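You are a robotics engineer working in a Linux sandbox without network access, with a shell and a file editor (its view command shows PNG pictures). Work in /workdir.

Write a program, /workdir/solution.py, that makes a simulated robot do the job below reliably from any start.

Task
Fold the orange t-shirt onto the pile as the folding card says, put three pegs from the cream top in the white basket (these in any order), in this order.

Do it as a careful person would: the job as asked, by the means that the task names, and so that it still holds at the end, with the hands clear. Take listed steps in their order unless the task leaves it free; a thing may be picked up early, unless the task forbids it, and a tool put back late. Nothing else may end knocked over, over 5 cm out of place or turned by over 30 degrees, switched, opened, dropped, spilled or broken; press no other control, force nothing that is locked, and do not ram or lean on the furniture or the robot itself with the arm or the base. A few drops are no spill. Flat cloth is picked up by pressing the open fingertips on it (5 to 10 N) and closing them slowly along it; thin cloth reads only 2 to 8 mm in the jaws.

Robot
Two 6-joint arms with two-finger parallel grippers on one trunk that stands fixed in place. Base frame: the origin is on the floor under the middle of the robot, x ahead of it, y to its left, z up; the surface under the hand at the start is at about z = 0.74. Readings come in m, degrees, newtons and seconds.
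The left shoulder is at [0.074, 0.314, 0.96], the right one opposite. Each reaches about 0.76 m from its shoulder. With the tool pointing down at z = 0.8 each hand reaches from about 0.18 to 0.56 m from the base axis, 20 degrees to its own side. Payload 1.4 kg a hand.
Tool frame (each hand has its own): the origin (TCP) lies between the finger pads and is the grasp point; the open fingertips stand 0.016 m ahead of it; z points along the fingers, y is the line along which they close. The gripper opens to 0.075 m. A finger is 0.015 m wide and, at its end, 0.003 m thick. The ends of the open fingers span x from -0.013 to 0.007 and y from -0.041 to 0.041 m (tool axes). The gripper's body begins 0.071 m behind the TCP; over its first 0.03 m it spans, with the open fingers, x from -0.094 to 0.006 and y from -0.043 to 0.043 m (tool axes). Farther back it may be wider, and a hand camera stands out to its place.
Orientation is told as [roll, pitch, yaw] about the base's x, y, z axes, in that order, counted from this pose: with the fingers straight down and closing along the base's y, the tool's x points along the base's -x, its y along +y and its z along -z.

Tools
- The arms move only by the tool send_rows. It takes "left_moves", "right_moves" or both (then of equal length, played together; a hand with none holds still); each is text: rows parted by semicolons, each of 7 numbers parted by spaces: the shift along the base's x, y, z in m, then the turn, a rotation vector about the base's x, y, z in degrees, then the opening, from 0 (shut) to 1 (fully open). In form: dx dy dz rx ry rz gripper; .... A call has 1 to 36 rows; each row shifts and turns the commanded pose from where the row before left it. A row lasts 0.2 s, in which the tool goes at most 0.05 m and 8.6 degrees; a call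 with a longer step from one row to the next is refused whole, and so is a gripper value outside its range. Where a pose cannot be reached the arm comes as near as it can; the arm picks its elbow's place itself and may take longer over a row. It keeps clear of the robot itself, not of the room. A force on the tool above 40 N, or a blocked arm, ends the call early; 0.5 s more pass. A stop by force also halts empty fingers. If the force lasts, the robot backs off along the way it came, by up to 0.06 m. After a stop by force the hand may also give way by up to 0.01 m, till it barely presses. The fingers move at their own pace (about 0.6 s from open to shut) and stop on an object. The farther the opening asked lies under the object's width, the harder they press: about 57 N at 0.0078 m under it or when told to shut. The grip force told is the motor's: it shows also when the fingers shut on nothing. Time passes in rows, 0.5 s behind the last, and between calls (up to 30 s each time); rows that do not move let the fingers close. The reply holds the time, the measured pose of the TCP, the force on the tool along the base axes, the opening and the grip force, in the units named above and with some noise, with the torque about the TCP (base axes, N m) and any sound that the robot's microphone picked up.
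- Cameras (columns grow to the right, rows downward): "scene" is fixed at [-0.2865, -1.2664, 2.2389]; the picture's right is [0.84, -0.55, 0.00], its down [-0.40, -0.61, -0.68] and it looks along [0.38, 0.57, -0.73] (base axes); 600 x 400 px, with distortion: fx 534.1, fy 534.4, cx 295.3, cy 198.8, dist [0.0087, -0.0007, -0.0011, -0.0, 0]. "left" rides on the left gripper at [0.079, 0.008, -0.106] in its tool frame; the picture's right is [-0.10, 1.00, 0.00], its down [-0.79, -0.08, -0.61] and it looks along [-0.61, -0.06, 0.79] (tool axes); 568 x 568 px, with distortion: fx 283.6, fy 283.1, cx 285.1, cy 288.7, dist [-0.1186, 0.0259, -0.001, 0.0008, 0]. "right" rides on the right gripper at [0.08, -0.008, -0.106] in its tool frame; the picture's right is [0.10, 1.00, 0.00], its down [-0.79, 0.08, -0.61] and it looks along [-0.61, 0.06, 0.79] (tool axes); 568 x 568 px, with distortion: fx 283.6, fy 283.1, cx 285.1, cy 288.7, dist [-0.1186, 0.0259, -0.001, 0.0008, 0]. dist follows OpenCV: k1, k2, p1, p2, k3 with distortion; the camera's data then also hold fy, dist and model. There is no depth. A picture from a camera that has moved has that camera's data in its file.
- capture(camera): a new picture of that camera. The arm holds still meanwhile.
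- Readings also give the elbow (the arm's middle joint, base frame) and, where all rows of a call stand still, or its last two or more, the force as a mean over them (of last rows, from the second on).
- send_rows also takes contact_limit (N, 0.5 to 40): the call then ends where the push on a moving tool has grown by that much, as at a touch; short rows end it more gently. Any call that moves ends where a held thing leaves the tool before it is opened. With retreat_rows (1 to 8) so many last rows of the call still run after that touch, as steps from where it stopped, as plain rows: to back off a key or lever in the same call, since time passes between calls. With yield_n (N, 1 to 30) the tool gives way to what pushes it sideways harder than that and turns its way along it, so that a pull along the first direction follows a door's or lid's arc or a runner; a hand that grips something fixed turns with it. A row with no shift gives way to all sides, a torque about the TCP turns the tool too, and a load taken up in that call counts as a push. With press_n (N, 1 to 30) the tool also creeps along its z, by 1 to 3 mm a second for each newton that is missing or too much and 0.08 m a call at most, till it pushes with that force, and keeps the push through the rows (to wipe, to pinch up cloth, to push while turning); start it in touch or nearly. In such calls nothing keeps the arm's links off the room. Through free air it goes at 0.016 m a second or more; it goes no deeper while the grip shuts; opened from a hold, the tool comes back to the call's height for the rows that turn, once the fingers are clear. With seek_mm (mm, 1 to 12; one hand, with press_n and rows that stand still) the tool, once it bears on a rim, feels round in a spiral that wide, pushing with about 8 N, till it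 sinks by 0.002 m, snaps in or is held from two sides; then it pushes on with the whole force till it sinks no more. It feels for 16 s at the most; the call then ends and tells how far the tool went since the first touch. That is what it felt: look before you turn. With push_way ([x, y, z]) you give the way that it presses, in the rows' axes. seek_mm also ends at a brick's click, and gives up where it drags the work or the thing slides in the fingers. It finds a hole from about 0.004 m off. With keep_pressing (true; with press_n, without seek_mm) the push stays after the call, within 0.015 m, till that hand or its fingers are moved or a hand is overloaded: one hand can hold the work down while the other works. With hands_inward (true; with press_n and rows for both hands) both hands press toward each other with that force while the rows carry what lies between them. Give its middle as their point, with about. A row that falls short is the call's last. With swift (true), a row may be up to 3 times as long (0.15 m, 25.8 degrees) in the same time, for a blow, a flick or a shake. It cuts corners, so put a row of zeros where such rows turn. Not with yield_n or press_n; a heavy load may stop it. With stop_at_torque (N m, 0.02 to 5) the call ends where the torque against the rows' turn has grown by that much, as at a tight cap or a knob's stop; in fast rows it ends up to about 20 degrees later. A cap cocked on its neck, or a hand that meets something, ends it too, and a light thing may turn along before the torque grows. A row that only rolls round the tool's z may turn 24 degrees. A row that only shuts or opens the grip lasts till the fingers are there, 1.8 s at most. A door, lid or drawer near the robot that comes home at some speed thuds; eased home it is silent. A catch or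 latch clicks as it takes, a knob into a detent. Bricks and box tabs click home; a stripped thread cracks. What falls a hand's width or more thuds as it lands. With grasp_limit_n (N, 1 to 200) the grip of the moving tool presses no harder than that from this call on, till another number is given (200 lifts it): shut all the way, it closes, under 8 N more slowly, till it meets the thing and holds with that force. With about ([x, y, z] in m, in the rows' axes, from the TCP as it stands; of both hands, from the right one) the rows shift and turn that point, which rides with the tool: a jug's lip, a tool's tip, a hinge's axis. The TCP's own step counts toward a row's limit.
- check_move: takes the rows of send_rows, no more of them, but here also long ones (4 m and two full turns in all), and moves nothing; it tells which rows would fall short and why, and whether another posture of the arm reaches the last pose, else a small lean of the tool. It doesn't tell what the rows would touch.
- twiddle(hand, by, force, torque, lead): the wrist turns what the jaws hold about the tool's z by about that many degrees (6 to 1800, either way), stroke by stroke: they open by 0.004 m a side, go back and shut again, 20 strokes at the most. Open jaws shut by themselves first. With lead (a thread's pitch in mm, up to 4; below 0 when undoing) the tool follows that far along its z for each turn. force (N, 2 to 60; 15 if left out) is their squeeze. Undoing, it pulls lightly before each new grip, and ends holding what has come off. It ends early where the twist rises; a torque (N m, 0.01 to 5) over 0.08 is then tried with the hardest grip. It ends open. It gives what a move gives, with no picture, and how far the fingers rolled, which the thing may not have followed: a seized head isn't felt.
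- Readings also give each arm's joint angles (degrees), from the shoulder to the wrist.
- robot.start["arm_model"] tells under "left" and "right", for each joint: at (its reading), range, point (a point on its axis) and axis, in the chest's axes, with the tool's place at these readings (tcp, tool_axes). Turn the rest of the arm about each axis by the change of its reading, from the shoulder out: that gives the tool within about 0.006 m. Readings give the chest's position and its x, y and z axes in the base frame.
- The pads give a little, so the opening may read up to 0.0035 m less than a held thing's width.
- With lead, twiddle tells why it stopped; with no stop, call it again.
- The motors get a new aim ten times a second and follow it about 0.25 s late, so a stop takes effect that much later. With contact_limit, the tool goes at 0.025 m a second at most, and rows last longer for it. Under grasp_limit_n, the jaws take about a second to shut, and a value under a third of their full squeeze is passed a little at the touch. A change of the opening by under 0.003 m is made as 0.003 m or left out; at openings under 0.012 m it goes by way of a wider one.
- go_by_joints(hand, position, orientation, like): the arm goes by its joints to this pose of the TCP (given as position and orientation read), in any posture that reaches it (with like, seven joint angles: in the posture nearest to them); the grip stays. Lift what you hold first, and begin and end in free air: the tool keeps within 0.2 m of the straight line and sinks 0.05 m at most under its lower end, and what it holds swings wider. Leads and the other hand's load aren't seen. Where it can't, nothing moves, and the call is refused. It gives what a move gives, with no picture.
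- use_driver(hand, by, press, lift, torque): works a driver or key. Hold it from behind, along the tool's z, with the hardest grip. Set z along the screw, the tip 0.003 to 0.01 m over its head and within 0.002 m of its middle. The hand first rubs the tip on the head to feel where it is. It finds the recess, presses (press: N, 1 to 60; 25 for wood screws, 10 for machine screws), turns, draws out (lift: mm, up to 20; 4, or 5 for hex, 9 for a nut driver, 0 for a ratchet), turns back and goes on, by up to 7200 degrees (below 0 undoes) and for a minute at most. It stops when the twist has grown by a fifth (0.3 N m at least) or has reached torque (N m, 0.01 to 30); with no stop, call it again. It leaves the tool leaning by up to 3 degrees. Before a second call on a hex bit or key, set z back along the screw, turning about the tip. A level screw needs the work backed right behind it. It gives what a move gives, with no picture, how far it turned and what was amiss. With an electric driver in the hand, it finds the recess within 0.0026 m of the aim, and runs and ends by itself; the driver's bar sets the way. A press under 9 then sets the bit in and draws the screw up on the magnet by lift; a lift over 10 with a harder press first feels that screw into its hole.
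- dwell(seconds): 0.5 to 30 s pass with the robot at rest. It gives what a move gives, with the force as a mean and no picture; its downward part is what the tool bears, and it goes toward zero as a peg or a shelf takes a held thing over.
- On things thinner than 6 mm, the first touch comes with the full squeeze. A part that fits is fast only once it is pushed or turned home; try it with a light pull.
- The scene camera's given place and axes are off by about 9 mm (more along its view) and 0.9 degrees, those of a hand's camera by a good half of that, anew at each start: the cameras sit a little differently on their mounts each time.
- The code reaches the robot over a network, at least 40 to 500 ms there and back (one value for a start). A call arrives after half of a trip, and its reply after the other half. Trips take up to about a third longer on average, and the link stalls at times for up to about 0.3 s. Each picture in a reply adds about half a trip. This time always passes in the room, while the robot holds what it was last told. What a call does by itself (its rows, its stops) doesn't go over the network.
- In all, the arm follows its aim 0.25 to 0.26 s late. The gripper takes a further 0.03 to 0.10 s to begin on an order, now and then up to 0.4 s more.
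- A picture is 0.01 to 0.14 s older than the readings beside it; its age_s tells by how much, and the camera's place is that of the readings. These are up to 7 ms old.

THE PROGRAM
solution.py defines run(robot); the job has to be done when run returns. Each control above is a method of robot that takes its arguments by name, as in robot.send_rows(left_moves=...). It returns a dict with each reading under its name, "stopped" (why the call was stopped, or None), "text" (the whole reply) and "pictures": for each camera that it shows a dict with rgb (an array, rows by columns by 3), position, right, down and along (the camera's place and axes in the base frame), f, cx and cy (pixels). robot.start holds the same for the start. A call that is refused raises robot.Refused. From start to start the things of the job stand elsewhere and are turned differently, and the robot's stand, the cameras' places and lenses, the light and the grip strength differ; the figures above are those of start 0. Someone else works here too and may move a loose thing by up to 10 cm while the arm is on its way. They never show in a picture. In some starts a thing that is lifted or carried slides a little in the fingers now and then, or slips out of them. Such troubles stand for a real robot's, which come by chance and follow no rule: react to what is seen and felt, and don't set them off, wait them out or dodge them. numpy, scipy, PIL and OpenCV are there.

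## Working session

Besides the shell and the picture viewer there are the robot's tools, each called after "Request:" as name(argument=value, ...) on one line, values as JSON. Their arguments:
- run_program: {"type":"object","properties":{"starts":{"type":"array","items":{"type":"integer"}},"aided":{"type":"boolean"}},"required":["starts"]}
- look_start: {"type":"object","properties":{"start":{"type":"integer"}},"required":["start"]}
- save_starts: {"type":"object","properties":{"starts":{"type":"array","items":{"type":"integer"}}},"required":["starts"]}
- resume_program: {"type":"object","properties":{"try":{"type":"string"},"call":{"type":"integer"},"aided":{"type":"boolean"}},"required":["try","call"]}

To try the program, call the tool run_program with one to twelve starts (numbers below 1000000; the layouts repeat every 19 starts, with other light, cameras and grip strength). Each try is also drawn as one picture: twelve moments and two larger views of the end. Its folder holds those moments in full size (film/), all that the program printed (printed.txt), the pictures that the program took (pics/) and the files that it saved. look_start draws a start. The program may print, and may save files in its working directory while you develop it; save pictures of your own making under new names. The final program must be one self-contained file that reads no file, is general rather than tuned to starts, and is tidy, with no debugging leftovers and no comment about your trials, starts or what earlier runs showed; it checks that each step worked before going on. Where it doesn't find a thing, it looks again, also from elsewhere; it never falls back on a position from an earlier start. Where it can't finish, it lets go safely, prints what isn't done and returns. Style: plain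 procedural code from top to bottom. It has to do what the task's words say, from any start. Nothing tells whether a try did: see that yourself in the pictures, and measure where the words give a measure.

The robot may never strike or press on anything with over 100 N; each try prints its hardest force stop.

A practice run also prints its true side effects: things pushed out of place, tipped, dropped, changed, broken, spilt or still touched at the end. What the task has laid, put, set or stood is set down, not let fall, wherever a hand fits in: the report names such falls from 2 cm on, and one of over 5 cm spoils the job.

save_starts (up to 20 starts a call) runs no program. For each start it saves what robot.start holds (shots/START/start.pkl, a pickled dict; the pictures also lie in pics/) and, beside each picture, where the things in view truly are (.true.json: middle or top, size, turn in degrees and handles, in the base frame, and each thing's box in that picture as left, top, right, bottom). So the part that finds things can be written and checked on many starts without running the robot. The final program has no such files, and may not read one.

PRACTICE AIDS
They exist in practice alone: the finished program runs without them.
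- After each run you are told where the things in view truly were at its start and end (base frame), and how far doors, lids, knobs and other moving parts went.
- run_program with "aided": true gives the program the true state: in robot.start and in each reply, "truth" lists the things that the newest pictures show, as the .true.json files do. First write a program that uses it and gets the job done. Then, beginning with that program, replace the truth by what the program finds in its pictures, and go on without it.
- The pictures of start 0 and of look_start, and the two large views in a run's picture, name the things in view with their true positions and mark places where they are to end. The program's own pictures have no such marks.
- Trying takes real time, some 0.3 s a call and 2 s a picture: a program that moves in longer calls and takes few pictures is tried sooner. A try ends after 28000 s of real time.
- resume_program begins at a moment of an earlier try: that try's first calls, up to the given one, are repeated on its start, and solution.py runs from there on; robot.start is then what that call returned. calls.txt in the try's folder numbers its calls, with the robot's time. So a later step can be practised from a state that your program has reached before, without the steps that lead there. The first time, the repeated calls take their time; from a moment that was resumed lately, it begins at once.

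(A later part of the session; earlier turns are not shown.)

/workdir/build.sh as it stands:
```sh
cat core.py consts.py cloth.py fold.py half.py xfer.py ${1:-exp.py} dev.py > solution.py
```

```bash
cd /workdir && cat xfer.py exp.py dev.py mock.py
```

```text
# ---------------------------------------------------------------- onto the pile

def measure_packet(job, packet):
    """The folded shirt's frame, from the middle of its fold toward its collar, and how far out its right edge lies."""
    views = overview(job, to_world(packet, PACKET_MIDDLE))
    fitted, agreeing = track(views, packet, PACKET, np.array([True, False, True, True]), PACKET_HEIGHTS)
    left, right = (fold_line(views, fitted, side, 0.2, PACKET_HEIGHTS) for side in (1, -1))
    say("PACKET", fitted, (fitted - packet) * 1000, agreeing, left([0, 0.2]), right([0, 0.2]))
    return fitted, right(PACKET_MIDDLE[0])


def trailing(packet, goal):
    """Frames through which the packet trails, right side first, from the one frame to the other."""
    axle = np.array([PACKET_MIDDLE[0], TRAIL])
    a, b = to_world(packet, axle), to_world(goal, axle)
    span = np.linalg.norm(b - a)
    points = np.array([a, a + span / 3 * heading(packet[2] - np.pi / 2), b - span / 3 * heading(goal[2] - np.pi / 2), b])
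    frames = []
    for share in np.linspace(0, 1, int(span / 0.02) + 2):
        p = points
        while len(p) > 2:
            p = (1 - share) * p[:-1] + share * p[1:]
        angle = bearing(p[1] - p[0]) + np.pi / 2
        frames.append(np.r_[(1 - share) * p[0] + share * p[1] - to_world(np.array([0, 0, angle]), axle), angle])
    return frames


def lining_up_place(job, packet, goal):
    """A place that both hands reach, from which a gentle curve leads onto the pile."""
    home, best = to_world(packet, PACKET_MIDDLE), (np.inf, None)
    points = filled(PACKET)
    for distance in np.arange(0.34, 0.66, 0.03):
        for bend in np.arange(-0.6, 0.61, 0.1):
            middle = to_world(goal, PACKET_MIDDLE) + distance * heading(goal[2] + np.pi / 2 + bend / 2)
            frame = frame_at(middle, goal[2] + bend, PACKET_MIDDLE)
            cost = 0.25 * abs(bend) / distance + 1.5 * np.linalg.norm(middle - home) + 0.5 * abs(wrap(frame[2] - packet[2]))
            if cost < best[0]:
                cost += max(crowding(job, job["things"][1:], to_world(between, points)) for between in trailing(frame, goal)[:-8:3])
                cost += strain(job, side_by_side(frame, PACKET_MIDDLE[0], CLOTH))
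                best = min(best, (cost, frame), key=lambda pair: pair[0])
    say("lining up", best[0], best[1], (best[1] - packet) * 1000, "bend", wrap(best[1][2] - goal[2]), "distance", np.linalg.norm(best[1][:2] - goal[:2]))
    return best[1]


def line_up(job, packet, goal):
    place = lining_up_place(job, packet, goal)
    slide(job, {hand: ([PACKET_MIDDLE[0], SIDE[hand] * 0.066], packet[2] - SIDE[hand] * np.pi / 2, 0.45) for hand in HANDS},
          frames_between(packet, place, PACKET_MIDDLE), CLOTH + 0.004, 0.06, 0.06)
    return place


def side_grasp(job, packet, right_edge, goal, attempt):
    """A pinch of all layers at the packet's right edge: rolled, so that the outer finger reaches the table."""
    opening = VAR["open"] + 0.006 * attempt
    spot = [PACKET_MIDDLE[0], -right_edge - 0.005 - 0.004 * attempt + opening / 2]
    found = level_pinch(job, "right", to_world(packet, spot), packet[2], to_world(goal, spot))
    if found is None:
        raise Trouble("the folded shirt is out of reach")
    return to_world(packet, spot), turn((VAR["roll"] + 0.04 * attempt) * at(heading(packet[2]), 0)) @ found[1], opening


def tow(job, packet, right_edge, goal):
    """Takes the packet by the middle of its right side, draws it up onto the pile and lays that side down."""
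    hand = "right"
    xy, axes, _ = pinch(job, [hand], lambda _, attempt: side_grasp(job, packet, right_edge, goal, attempt), VAR["least"], CLOTH + 0.002, 0.06)[hand]
    spot, yaw = to_frame(packet, xy), bearing(axes[:, 1]) - np.pi / 2 - packet[2]
    high = PILE_TOP + VAR["lift"]
    frames = trailing(packet, goal + np.r_[VAR["ending"][0][0] * heading(goal[2] - np.pi / 2), 0])
    way = [(frame, min(TABLE + 0.018 * i, high)) for i, frame in enumerate(frames[1:], 1)]
    onward = heading(goal[2] - np.pi / 2)
    ending = [(goal + np.r_[d * onward, 0], PILE_TOP + z) for d, z in VAR["ending"][1:]]
    for part in (way[:8], way[8:], ending):
        carry(job, {hand: [within_reach(job, hand, at(to_world(frame, spot), z), tool_axes(yaw + frame[2]), 0.9) + (0.0,) for frame, z in part]})
        say("towed", *miss(job, [hand]))
        snap(job, "tow", "right")
        if part is not ending:
            trim(job, [hand], 0.7 * (part[-1] is way[-1]))
    tip, axes = job[hand]["goal"]
    carry(job, {hand: [within_reach(job, hand, tip + at(d * onward, z), axes) + (grip,) for d, z, grip in VAR["release"]]})


BACK = ((0.0, 0.05), (-0.01, 0.035), (-0.018, 0.02), (-0.015, 0.014), (-0.005, 0.010), (0.002, 0.008))
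TAUT = ((-0.024, 0.05), (-0.018, 0.038), (-0.011, 0.026), (-0.005, 0.016), (0.0, 0.010))
RELEASE = ((0, 0.002, 0.2), (0.002, 0.004, 0.4), (0.004, 0.006, 0.55), (0.008, 0.008, 0.55), (0.014, 0.02, 0.55), (0.016, 0.06, 0.55))
BASE = dict(close="rows", h=0.2, pull=0.115, power=2.0, open=0.04, roll=0.15, least=0.0045, lift=0.05, ending=BACK, release=RELEASE)
VARIANTS = {
    38: dict(), 60: dict(close="limit", ending=TAUT), 36: dict(power=1.3, ending=TAUT, roll=0.1), 27: dict(close="limit", power=3.0, roll=0.22),
    33: dict(ending=TAUT), 40: dict(close="limit", power=1.5)}


def run(robot):
    job = begin(robot)
    VAR.update(BASE, **VARIANTS.get(start_number(), {}))
    say("variant", VAR)
    shirt, views = survey(job)
    job["first"], job["edge"] = shirt.copy(), to_world(shirt, OUTLINE)[:, 0].min() - 0.02
    job["true0"] = truth_frame(truth("orange t-shirt"))
    stage("around")
    views = look_around(job) + job["opening views"]
    for view in job["opening views"]:
        place_camera(job, view)
    stage("opening"); keep(*job["opening views"])
    pile, seen = find_orange(views, PILE, np.radians(np.arange(-45, 46, 5)), TABLE + 0.025, to_world(shirt, OUTLINE))
    pile = track(views, pile, PILE, heights=PILE_HEIGHTS)[0]
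    say("ROUGH PILE", pile, seen, (pile - true_pile(job)) * 1000)
    job["things"] = [(pile, PILE[1])] + true_things(job)
    mark(job, "survey", shirt=shirt)
    overview(job, to_world(shirt, MIDDLE))
    strip = turn_strip(job, fold_sides(job, shirt))
    mark(job, "turned", shirt=strip)
    packet = half_fold(job, strip)
    stage("packet")
    packet, _ = measure_packet(job, packet)
    mark(job, "half", shirt=packet)
    packet = line_up(job, packet, np.r_[to_world(pile, [-0.113, 0]), pile[2]])
    stage("staged")
    packet, right_edge = measure_packet(job, packet)
    mark(job, "staged", shirt=packet)
    stage("pile")
    pile = measure_pile(job, pile)
    move(job, (FAST, {"left": (np.array([0.3, 0.3, 0.96]), tool_axes(0.0), 1.0)}))
    tow(job, packet, right_edge, np.r_[to_world(pile, [-0.113, 0]), pile[2]])
    stage("done")
    look_at(job, "right", pile[:2], pile[2])
    look_at(job, "right", pile[:2], pile[2], 0.22)
    mark(job, "done", pile=pile)
    say("PILE MOVED", (true_pile(job) - pile) * 1000)


# ================================================================ development only
import os, pickle, time, sys, traceback
np.set_printoptions(precision=4, suppress=True, linewidth=200)
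LOG, T0, JOB = [], time.time(), {}
def say(*a):
    with open("say.txt", "a") as f: print(*a, file=f)
class Spy:
    def __init__(self, robot):
        self.robot, self.start, self.n, self.refused = robot, robot.start, 0, robot.Refused
        self.Refused = robot.Refused
        LOG.append(("start", {}, robot.start))
    def __getattr__(self, name):
        def call(**kw):
            r = getattr(self.robot, name)(**kw); self.n += 1
            LOG.append((name, kw, r))
            if "t" in r:
                extra = [l for l in r["text"].split("\n") if any(w in l for w in ("reach", "sound", "heard", "itself", "left the", "slid"))]
                say(f"  #{self.n} {name} {[k for k in kw if 'moves' not in k]} t={r['t']} wall={time.time()-T0:.0f} stop={r['stopped']}", *[f"| {h[0]} {r[h+'_position']} F{r[h+'_force']} w{r[h+'_width']} {r[h+'_gripper_force']}" for h in HANDS if h + "_moves" in kw], *extra)
            return r
        return call
def start_number():
    return int(os.getcwd().split("start")[-1].split("_")[0])
def truth(name):
    for _, _, r in LOG[::-1]:
        for t in r.get("truth", []):
            if t["name"] == name and "centre" in t: return t
def truth_frame(T):
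    c = np.array(T['own_corners'])[:, :2]; o = (c[0] + c[1]) / 2; u = (c[2] + c[3]) / 2 - o
    v = (c[0] - c[1]) + (c[3] - c[2]); u2 = np.array([v[1], -v[0]]); u = u2 * np.sign(u2 @ u)
    return np.r_[o, bearing(u)]
SHOTS, STAGE = [], ["survey"]
def stage(tag): STAGE[0] = tag
def snap(job, tag, *names):
    for n in names: keep(look(job, n), tag=tag)
def keep(*views, tag=None):
    for v in views: SHOTS.append((tag or STAGE[0], {k: x for k, x in v.items() if k not in ("smooth", "edges")}))
def miss(job, hands):
    out = []
    for h in hands:
        tip, axes = true_pose(job, h)
        out += [h[0], np.round((tip - job[h]["goal"][0]) * 1000, 1), "rot", np.round(np.degrees(axes.T @ turn_vector(axes @ job[h]["goal"][1].T)), 1)]
    return out
def as_mine(job, t, turn_by=0):
    return np.r_[to_world(job["first"], to_frame(job["true0"], np.array((t.get("centre") or t["top"])[:2]))), wrap(np.radians(t["yaw"] + turn_by) + wrap(job["first"][2] - job["true0"][2]))]
def all_truth(): return [t for _, _, r in LOG for t in r.get("truth", [])]
def true_pile(job):
    T = [t for t in all_truth() if t["name"] == "folded orange t-shirt" and "centre" in t and t["centre"][2] > 0.76]
    return as_mine(job, T[-1], 90) if T and "true0" in job else np.zeros(3)
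def true_things(job):
    D = {(t["name"], tuple(np.round(t["centre"][:2], 1))): t for t in all_truth() if t["name"] in ("peg", "white basket") and "centre" in t}
    return [(as_mine(job, t), np.array(t["size"][:2]) / 2) for t in D.values()]
def mark(job, tag, **extra):
    state = {k: v for k, v in job.items() if k not in ("robot", "reply", "opening views")}
    pickle.dump((job["robot"].n, state, extra), open(f"mark_{tag}.pkl", "wb"))
    say("MARK", tag, "call", job["robot"].n)
_run = run
def run(robot):
    try:
        _run(Spy(robot))
    except Exception:
        say(traceback.format_exc()); print(traceback.format_exc()[-300:])
    finally:
        pickle.dump(SHOTS, open("shots.pkl", "wb"))
        pickle.dump([(a, b, {k: v for k, v in c.items() if k != "pictures"}) for a, b, c in LOG], open("log.pkl", "wb"))
def mock_patch(m):
    global track, fold_line, find_orange
    fold_line = lambda *a, **k: np.poly1d([0.092])
    track = lambda views, frame, *a, **k: (frame, 100)
    _find = find_orange
    find_orange = lambda views, outline, *a: (m.pile, 1.0) if outline is PILE else _find(views, outline, *a)
# kinematic mock: python3 mock.py startnumber...  (runs solution.py in /tmp/mock_startN)
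import sys,os,pickle,copy,importlib.util,shutil
import core as C
from core import *
from lay import things,tframe
class Refused(Exception): pass
class Mock:
    Refused=Refused
    def __init__(s,n):
        s.start=pickle.load(open(f'/workdir/shots/{n%19}/start.pkl','rb')); os.chdir('/workdir'); s.things=things(n%19)
        s.arm={h:make_arm(s.start,h) for h in HANDS}; s.pose={h:read_pose(s.start,h) for h in HANDS}; s.grip={h:1. for h in HANDS}; s.t=0
        s.cam={h:(s.pose[h][1].T@(np.array(p['position'])-s.pose[h][0]), s.pose[h][1].T@np.array([p['right'],p['down'],p['along']]).T) for h in HANDS for p in [s.start['pictures'][h]]}
        s.shirt=[tframe(t) for t in s.things if 'own_corners' in t][0]
        P=[t for t in s.things if 'folded' in t['name'] and t['centre'][2]>.76]
        if not P:
            x,y,a={1:(.443,-.593,-16),2:(.45,-.68,0),5:(.45,-.62,0)}[n%19]; P=[dict(name='folded orange t-shirt',centre=[x,y,.771],size=[.189,.229,.021],yaw=a-90)]; s.things+=P
        s.pile=np.r_[P[0]['centre'][:2],np.radians(P[0]['yaw']+90)]
        s.q={h:read_joints(s.start,h) for h in HANDS}; s.start['truth']=s.things
    def ik(s,h,pose):
        a=s.arm[h]; q,room=inverse(a,pose[0]+TIP*pose[1][:,2],pose[1]); q[3]-=WRIST_SAG*np.sin(np.sum((q-SQUARE_ARM)[1:4])); return q,room
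    def reply(s,text=''):
        r={'t':round(s.t,1),'stopped':None,'text':text,'pictures':{}}
        for h in HANDS:
            q=np.zeros(7); q[JOINTS]=np.degrees(s.q[h]); p,a=forward(s.arm[h],s.q[h])[:2]
            r.update({h+'_position':list(np.round(p,4)),h+'_orientation':list(Rotation.from_matrix(a@DOWN).as_euler('xyz',degrees=True)),h+'_force':[0,0,max(0,(CLOTH-(p+TIP*a[:,2])[2])/(0.0062*np.linalg.norm(p[:2]-s.arm[h]['base'])))],h+'_width':max(0.003,s.grip[h]*.075),h+'_gripper_force':50,h+'_joint angles':list(q)})
        return r
    def send_rows(s,**kw):
        text=''
        for h in HANDS:
            if h+'_moves' not in kw: continue
            rows=np.array([[float(x) for x in r.split()] for r in kw[h+'_moves'].split(';')]); assert len(rows)<=36
            for i,r in enumerate(rows):
                assert np.linalg.norm(r[:3])<=.05 and np.linalg.norm(r[3:6])<=8.6 and 0<=r[6]<=1,r
                s.pose[h]=(s.pose[h][0]+r[:3],turn(np.radians(r[3:6]))@s.pose[h][1]); s.grip[h]=r[6]
                q,room=s.ik(h,s.pose[h]); s.q[h]=q
                if room<-0.005: text+=f'\n{h} out of reach row {i} room {room:.3f} q {np.degrees(q).round()}'
        s.t+=.2*len(rows)+.5
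        if text: print('  REACH',round(s.t,1),text.split('\n')[1])
        return s.reply(text)
    def capture(s,camera):
        p=dict(s.start['pictures'][camera])
        if camera in HANDS:
            t,a=forward(s.arm[camera],s.q[camera])[:2]; A=a@s.cam[camera][1]; p.update(position=t+a@s.cam[camera][0],right=A[:,0],down=A[:,1],along=A[:,2])
            t,a=true_forward(s.arm[camera],s.q[camera])[:2]; v=dict(p,place=t+a@s.cam[camera][0],axes=a@s.cam[camera][1])
            im=np.full((568,568,3),(170,165,150),np.uint8)
            P=to_world(s.shirt,np.vstack([np.linspace(a,b,20) for a,b in zip(OUTLINE,np.roll(OUTLINE,-1,0))])); px=project(v,np.c_[P,np.full(len(P),CLOTH)])
            cv2.fillPoly(im,[np.round(px[px[:,0]>-999]*8).astype(np.int32)],(200,120,20),shift=3); p['rgb']=im
        return {'pictures':{camera:p},'text':'','stopped':None}
for n in map(int,sys.argv[1:]):
    m=Mock(n); d=f'/tmp/mock_start{n}'; shutil.rmtree(d,ignore_errors=True); os.makedirs(d); os.chdir(d)
    spec=importlib.util.spec_from_file_location('sol','/workdir/solution.py'); M=importlib.util.module_from_spec(spec); spec.loader.exec_module(M)
    if hasattr(M,'mock_patch'): M.mock_patch(m)
    worst={}
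    def note(k,v):
        k=(M.STAGE[0],k); worst[k]=min(worst.get(k,9),v)
    def bones(arm,tip,axes):
        tcp,tool,P,D=true_forward(arm,inverse(arm,tip,axes)[0]); chain=[P[2],P[3],tcp-0.166*tool[:,2],tcp-0.08*tool[:,2]]
        return np.vstack([np.linspace(a,b,6) for a,b in zip(chain,chain[1:])]+[tcp+tool@[0.06,0,-0.106],tcp+tool@[-0.06,0,-0.09]])
    BODY=np.vstack([HAND_CORNERS,[[0.1,0,-0.09],[0.079,0.025,-0.09],[0.079,-0.025,-0.09]]])
    def spy(job,paths,_play=M.play,**k):
        for i in range(len(next(iter(paths.values())))):
            P={h:paths[h][i][:2] if h in paths else job[h]['goal'] for h in HANDS}
            a,b=(bones(job[h],*P[h]) for h in HANDS); note('arms',np.linalg.norm(a[:,None]-b,axis=-1).min()-0.135)
            for h in paths:
                pts=P[h][0]+(BODY-[0,0,TIP])@P[h][1].T; note('table',pts[:,2].min()-TABLE-.01); note('room',inverse(job[h],*P[h])[1]-0.02); note('body',body_gap(job,h,*P[h])+.013)
                for t in m.things:
                    if t['name'] in('white basket','folding card','folded orange t-shirt'):
                        g=np.c_[np.abs(to_frame(np.r_[t['centre'][:2],np.radians(t['yaw'])],pts))-np.array(t['size'][:2])/2,pts[:,2]-t['centre'][2]-t['size'][2]/2]
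                        note(t['name'][:8],g.max(1).min())
        return _play(job,paths,**k)
    M.play=spy
    import time; t0=time.time(); M.run(m); print('start',n,'t',round(m.t,1),'cpu',round(time.time()-t0),{f'{a}.{b}':round(v*1000) for (a,b),v in worst.items() if v<0.012})
    os.system("grep -hE '^(far flap|folding place|lining|Trouble|.*Error)' say.txt | cut -c1-170")
```

```bash
cd /workdir && sed -i "s/h+'_width':max(0.003,/h+'_width':max(0.006,/" mock.py && sh build.sh && (for n in 38 60 36 27 33 40; do python3 mock.py $n > /tmp/m$n.txt 2>&1 & done; wait; for n in 38 60 36 27 33 40; do cut -c1-260 /tmp/m$n.txt; done); nproc
```

```text
far flap place 0.024 [-0.1392  0.04  ] 90.00000000000001
folding place 0.16 [ 0.236  -0.0585  0.    ] [0.138 0.   ]
lining up 0.11358315797593393 [ 0.3001 -0.0393 -0.0349] [-62.0774  19.1718 -34.9066] bend 0.0 distance 0.46
start 38 t 131.8 cpu 31 {'turned.arms': -15, 'packet.arms': -27, 'staged.arms': -22}
far flap place 0.0 [-0.1381  0.    ] 270.0
folding place 0.12000000000000001 [ 0.236  0.028 -0.   ] [0.138 0.   ]
lining up 0.324370672057157 [0.2101 0.029  0.0745] [-152.1357    0.9256   74.5329] bend -0.10000000000000009 distance 0.43999583385413565
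start 60 t 122.4 cpu 30 {'turned.arms': -15, 'packet.arms': -28, 'staged.arms': -23}
far flap place 0.19436188197732915 [-0.1829  0.04  ] 90.0
folding place 0.7333531693498616 [ 0.2475  0.0039 -0.15  ] [0.1413 0.08  ]
lining up 0.34844584799252176 [ 0.4327 -0.0416  0.0557] [ 60.4274 -26.68   205.6539] bend 0.2999999999999998 distance 0.46011237350528006
start 36 t 134.3 cpu 32 {'turned.arms': -15, 'packet.arms': -31, 'packet.white ba': 8, 'staged.arms': -16}
far flap place 0.0 [-0.1381  0.    ] 270.0
folding place 0.12000000000000002 [ 0.236   0.0279 -0.    ] [0.138 0.   ]
lining up 0.3774395163590039 [0.2099 0.0423 0.0443] [-152.2537   14.3948   44.3461] bend -0.20000000000000018 distance 0.41996668332936565
start 27 t 122.2 cpu 30 {'turned.arms': -15, 'packet.arms': -28, 'staged.arms': -23}
far flap place 0.48374730318359505 [-0.1266  0.08  ] 110.62648062470964
folding place 0.8514281375596766 [ 0.2848 -0.0771 -0.15  ] [0.0738 0.    ]
lining up 0.22945452519542198 [ 0.3936 -0.0849 -0.0557] [-16.0511  11.0147  94.3461] bend -0.2999999999999998 distance 0.5498876264947198
start 33 t 130.9 cpu 32 {'slid.white ba': 0, 'turned.arms': -15, 'packet.arms': -28, 'staged.arms': -19}
far flap place 0.3043908711053811 [-0.0683  0.14  ] 110.62648062470964
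folding place 0.24500000000000005 [ 0.2463 -0.1734  0.15  ] [0.0784 0.    ]
lining up 0.12650498097236781 [ 0.337 -0.13  -0.   ] [ -34.1019   24.5036 -150.    ] bend 0.0 distance 0.5499999999999998
start 40 t 126.9 cpu 33 {'turned.arms': -15, 'packet.arms': -27, 'staged.arms': -20}
2
```

Request:
run_program(starts=[38,60,36,27,33,40], aided=true)

```text
start 38: the program ran to its end; ended at 132 s after 76 calls; force stops 0; side effects: prize shirt is still touched; picture: runs/018_start38/film.png
truly, at the start (base frame, m): orange t-shirt middle [0.465, -0.079, 0.742], its own corners (two of the hem, then the upper outer ends) [[0.63, -0.312, 0.742], [0.297, -0.309, 0.742], [0.213, 0.038, 0.743], [0.718, 0.034, 0.743]], the middle of its top edge [0.466, 0.124, 0.742], 100% lying open; peg middle [0.22, -0.562, 0.746], turned -78.0 degrees; white basket top [0.424, 0.294, 0.744], turned -95.0 degrees; peg middle [0.338, 0.467, 0.746], turned -148.0 degrees; peg middle [0.436, 0.449, 0.746], turned 176.0 degrees; folded orange t-shirt middle [0.397, -0.503, 0.771], turned -92.0 degrees; folded orange t-shirt middle [0.395, -0.503, 0.75], turned -95.0 degrees; white basket middle [0.424, 0.294, 0.765], turned -95.0 degrees; blue scrap tray middle [0.28, -0.71, 0.751], turned -90.0 degrees
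truly, at the end (base frame, m): orange t-shirt middle [0.434, -0.096, 0.755], its own corners (two of the hem, then the upper outer ends) [[0.58, -0.037, 0.758], [0.582, -0.104, 0.754], [0.404, -0.051, 0.775], [0.414, -0.073, 0.754]], the middle of its top edge [0.443, -0.146, 0.765], 31% lying open; peg middle [0.22, -0.562, 0.746], turned -78.0 degrees; white basket top [0.424, 0.294, 0.744], turned -95.0 degrees; peg middle [0.338, 0.467, 0.746], turned -148.0 degrees; peg middle [0.436, 0.449, 0.746], turned 176.0 degrees; white basket middle [0.424, 0.294, 0.765], turned -95.0 degrees; folded orange t-shirt middle [0.395, -0.503, 0.75], turned -95.0 degrees; folded orange t-shirt middle [0.397, -0.503, 0.771], turned -92.0 degrees
trip)
  File "solution.py", line 997, in half_fold
    let_go(job, HANDS, heading(strip[2]))
    ~~~~~~^^^^^^^^^^^^^^^^^^^^^^^^^^^^^^^
  File "solution.py", line 614, in let_go
    raise Trouble("the cloth has slipped out of the fingers")
<run_path>.Trouble: the cloth has slipped out of the fingers

start 60: the program ran to its end; ended at 140 s after 95 calls; force stops 0; side effects: none; picture: runs/018_start60/film.png
truly, at the start (base frame, m): orange t-shirt middle [0.465, 0.008, 0.742], its own corners (two of the hem, then the upper outer ends) [[0.296, 0.238, 0.742], [0.629, 0.242, 0.742], [0.719, -0.103, 0.743], [0.214, -0.109, 0.743]], the middle of its top edge [0.468, -0.194, 0.742], 100% lying open; peg middle [0.536, -0.614, 0.746], turned 54.0 degrees; white basket top [0.445, 0.425, 0.744], turned -81.0 degrees; peg middle [0.255, 0.39, 0.746], turned 168.0 degrees; peg middle [0.411, 0.652, 0.746], turned -37.0 degrees; folded orange t-shirt middle [0.376, -0.388, 0.771], turned -80.0 degrees; folded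 orange t-shirt middle [0.375, -0.378, 0.75], turned -83.0 degrees; blue scrap tray middle [0.28, -0.61, 0.751], turned -90.0 degrees; white basket middle [0.445, 0.425, 0.765], turned -81.0 degrees; new wheel middle [0.265, -0.745, 0.75], turned -90.0 degrees
truly, at the end (base frame, m): orange t-shirt middle [0.358, -0.379, 0.79], its own corners (two of the hem, then the upper outer ends) [[0.46, -0.306, 0.793], [0.472, -0.397, 0.799], [0.369, -0.399, 0.787], [0.379, -0.316, 0.79]], the middle of its top edge [0.454, -0.38, 0.79], 28% lying open; peg middle [0.536, -0.614, 0.746], turned 54.0 degrees; white basket top [0.445, 0.425, 0.744], turned -81.0 degrees; peg middle [0.255, 0.39, 0.746], turned 168.0 degrees; folded orange t-shirt middle [0.38, -0.41, 0.771], turned -78.0 degrees; folded orange t-shirt middle [0.377, -0.388, 0.75], turned -82.0 degrees; blue scrap tray middle [0.28, -0.61, 0.751], turned -90.0 degrees; white basket middle [0.445, 0.425, 0.765], turned -81.0 degrees; folding card middle [0.725, -0.421, 0.881], turned -103.0 degrees

start 36: the program ran to its end; ended at 195 s after 100 calls; force stops 0; side effects: none; picture: runs/018_start36/film.png
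truly, at the start (base frame, m): orange t-shirt middle [0.514, -0.129, 0.742], its own corners (two of the hem, then the upper outer ends) [[0.705, -0.342, 0.742], [0.373, -0.377, 0.742], [0.251, -0.042, 0.743], [0.753, 0.012, 0.743]], the middle of its top edge [0.493, 0.072, 0.742], 100% lying open; peg middle [0.29, -0.518, 0.746], turned 142.0 degrees; white basket top [0.5, 0.258, 0.744], turned -73.0 degrees; peg middle [0.315, 0.261, 0.746], turned -73.0 degrees; peg middle [0.469, 0.472, 0.746], turned 2.0 degrees; folded orange t-shirt middle [0.499, -0.527, 0.771], turned -104.0 degrees; folded orange t-shirt middle [0.497, -0.525, 0.75], turned -107.0 degrees; blue scrap tray middle [0.33, -0.76, 0.751], turned -90.0 degrees; white basket middle [0.5, 0.258, 0.765], turned -73.0 degrees
truly, at the end (base frame, m): orange t-shirt middle [0.484, -0.501, 0.788], its own corners (two of the hem, then the upper outer ends) [[0.614, -0.494, 0.795], [0.575, -0.562, 0.796], [0.488, -0.504, 0.787], [0.457, -0.44, 0.785]], the middle of its top edge [0.579, -0.515, 0.797], 27% lying open; peg middle [0.29, -0.518, 0.746], turned 142.0 degrees; white basket top [0.5, 0.258, 0.744], turned -73.0 degrees; peg middle [0.315, 0.261, 0.746], turned -73.0 degrees; peg middle [0.469, 0.472, 0.746], turned 2.0 degrees; folded orange t-shirt middle [0.493, -0.55, 0.771], turned -98.0 degrees; folded orange t-shirt middle [0.493, -0.541, 0.75], turned -104.0 degrees; folding card middle [0.798, -0.538, 0.881], turned -97.0 degrees; white basket middle [0.5, 0.258, 0.765], turned -73.0 degrees; blue scrap tray middle [0.33, -0.76, 0.751], turned -90.0 degrees; new wheel middle [0.315, -0.895, 0.75], turned -90.0 degrees

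start 27: the program ran to its end; ended at 165 s after 101 calls; force stops 0; side effects: none; picture: runs/018_start27/film.png
truly, at the start (base frame, m): orange t-shirt middle [0.465, 0.009, 0.742], its own corners (two of the hem, then the upper outer ends) [[0.289, 0.233, 0.742], [0.622, 0.247, 0.742], [0.722, -0.095, 0.743], [0.218, -0.117, 0.743]], the middle of its top edge [0.474, -0.194, 0.742], 100% lying open; peg middle [0.415, 0.588, 0.746], turned -40.0 degrees; white basket top [0.421, 0.401, 0.744], turned -86.0 degrees; peg middle [0.446, -0.616, 0.746], turned -135.0 degrees; peg middle [0.249, 0.39, 0.746], turned 150.0 degrees; folded orange t-shirt middle [0.38, -0.346, 0.771], turned -75.0 degrees; folded orange t-shirt middle [0.379, -0.337, 0.75], turned -78.0 degrees; white basket middle [0.421, 0.401, 0.765], turned -86.0 degrees; blue scrap tray middle [0.28, -0.61, 0.751], turned -90.0 degrees; folding card middle [0.7, -0.368, 0.881], turned -91.0 degrees; new wheel middle [0.265, -0.745, 0.75], turned -90.0 degrees
truly, at the end (base frame, m): orange t-shirt middle [0.314, 0.045, 0.754], its own corners (two of the hem, then the upper outer ends) [[0.402, 0.093, 0.755], [0.418, 0.018, 0.753], [0.335, 0.019, 0.764], [0.341, 0.036, 0.746]], the middle of its top edge [0.414, 0.034, 0.753], 28% lying open; peg middle [0.415, 0.588, 0.746], turned -40.0 degrees; white basket top [0.421, 0.401, 0.744], turned -86.0 degrees; peg middle [0.446, -0.616, 0.746], turned -135.0 degrees; peg middle [0.249, 0.39, 0.746], turned 150.0 degrees; white basket middle [0.421, 0.401, 0.765], turned -86.0 degrees; folded orange t-shirt middle [0.379, -0.337, 0.75], turned -78.0 degrees; folded orange t-shirt middle [0.38, -0.346, 0.771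], turned -75.0 degrees
           ~~~~~^^^^^^^^^^^^^^^^^^^^^^^^^^^^^^^^^^^^^^^^^^^^^^^^^^^^^^^^^^^^^^^^^^^^^^^^^^^^^^^^^^^^^^^^^^^^^^^^^^^^^^^^^^^^^^^^^^^^^^^
  File "solution.py", line 608, in pinch
    raise Trouble("the fingers do not get hold of the cloth")
<run_path>.Trouble: the fingers do not get hold of the cloth

start 33: the program ran to its end; ended at 183 s after 99 calls; force stops 0; side effects: none; picture: runs/018_start33/film.png
truly, at the start (base frame, m): orange t-shirt middle [0.564, -0.179, 0.742], its own corners (two of the hem, then the upper outer ends) [[0.774, -0.372, 0.742], [0.448, -0.44, 0.742], [0.293, -0.118, 0.743], [0.787, -0.015, 0.743]], the middle of its top edge [0.522, 0.019, 0.742], 100% lying open; peg middle [0.351, -0.554, 0.746], turned 69.0 degrees; white basket top [0.573, 0.258, 0.744], turned -124.0 degrees; peg middle [0.375, 0.275, 0.746], turned -159.0 degrees; peg middle [0.361, 0.157, 0.746], turned -86.0 degrees; white basket middle [0.573, 0.258, 0.765], turned -124.0 degrees
truly, at the end (base frame, m): orange t-shirt middle [0.552, -0.614, 0.795], its own corners (two of the hem, then the upper outer ends) [[0.656, -0.535, 0.794], [0.675, -0.636, 0.794], [0.546, -0.601, 0.786], [0.547, -0.59, 0.797]], the middle of its top edge [0.619, -0.592, 0.787], 27% lying open; peg middle [0.351, -0.554, 0.746], turned 69.0 degrees; white basket top [0.573, 0.258, 0.744], turned -124.0 degrees; peg middle [0.375, 0.275, 0.746], turned -159.0 degrees; peg middle [0.361, 0.157, 0.746], turned -86.0 degrees; folded orange t-shirt middle [0.563, -0.625, 0.771], turned -75.0 degrees; folded orange t-shirt middle [0.559, -0.609, 0.75], turned -78.0 degrees; blue scrap tray middle [0.38, -0.81, 0.751], turned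 -90.0 degrees; folding card middle [0.831, -0.62, 0.881], turned -92.0 degrees; white basket middle [0.573, 0.258, 0.765], turned -124.0 degrees; new wheel middle [0.365, -0.945, 0.75], turned -90.0 degrees

start 40: the program ran to its end; ended at 152 s after 95 calls; force stops 0; side effects: none; picture: runs/018_start40/film.png
truly, at the start (base frame, m): orange t-shirt middle [0.465, -0.279, 0.742], its own corners (two of the hem, then the upper outer ends) [[0.622, -0.518, 0.742], [0.289, -0.503, 0.742], [0.218, -0.153, 0.743], [0.722, -0.175, 0.743]], the middle of its top edge [0.474, -0.076, 0.742], 100% lying open; peg middle [0.271, -0.639, 0.746], turned -20.0 degrees; white basket top [0.717, 0.04, 0.744], turned -107.0 degrees; peg middle [0.444, 0.275, 0.746], turned 43.0 degrees; peg middle [0.324, 0.097, 0.746], turned -136.0 degrees
truly, at the end (base frame, m): orange t-shirt middle [0.473, -0.658, 0.794], its own corners (two of the hem, then the upper outer ends) [[0.6, -0.647, 0.799], [0.558, -0.737, 0.792], [0.489, -0.634, 0.793], [0.489, -0.668, 0.786]], the middle of its top edge [0.535, -0.692, 0.787], 29% lying open; peg middle [0.271, -0.639, 0.746], turned -20.0 degrees; white basket top [0.718, 0.04, 0.744], turned -107.0 degrees; peg middle [0.444, 0.275, 0.746], turned 43.0 degrees; peg middle [0.324, 0.097, 0.746], turned -136.0 degrees; folded orange t-shirt middle [0.475, -0.661, 0.771], turned -104.0 degrees; folded orange t-shirt middle [0.474, -0.658, 0.75], turned -106.0 degrees; folding card middle [0.745, -0.739, 0.881], turned -91.0 degrees; blue scrap tray middle [0.28, -0.91, 0.751], turned -90.0 degrees
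```

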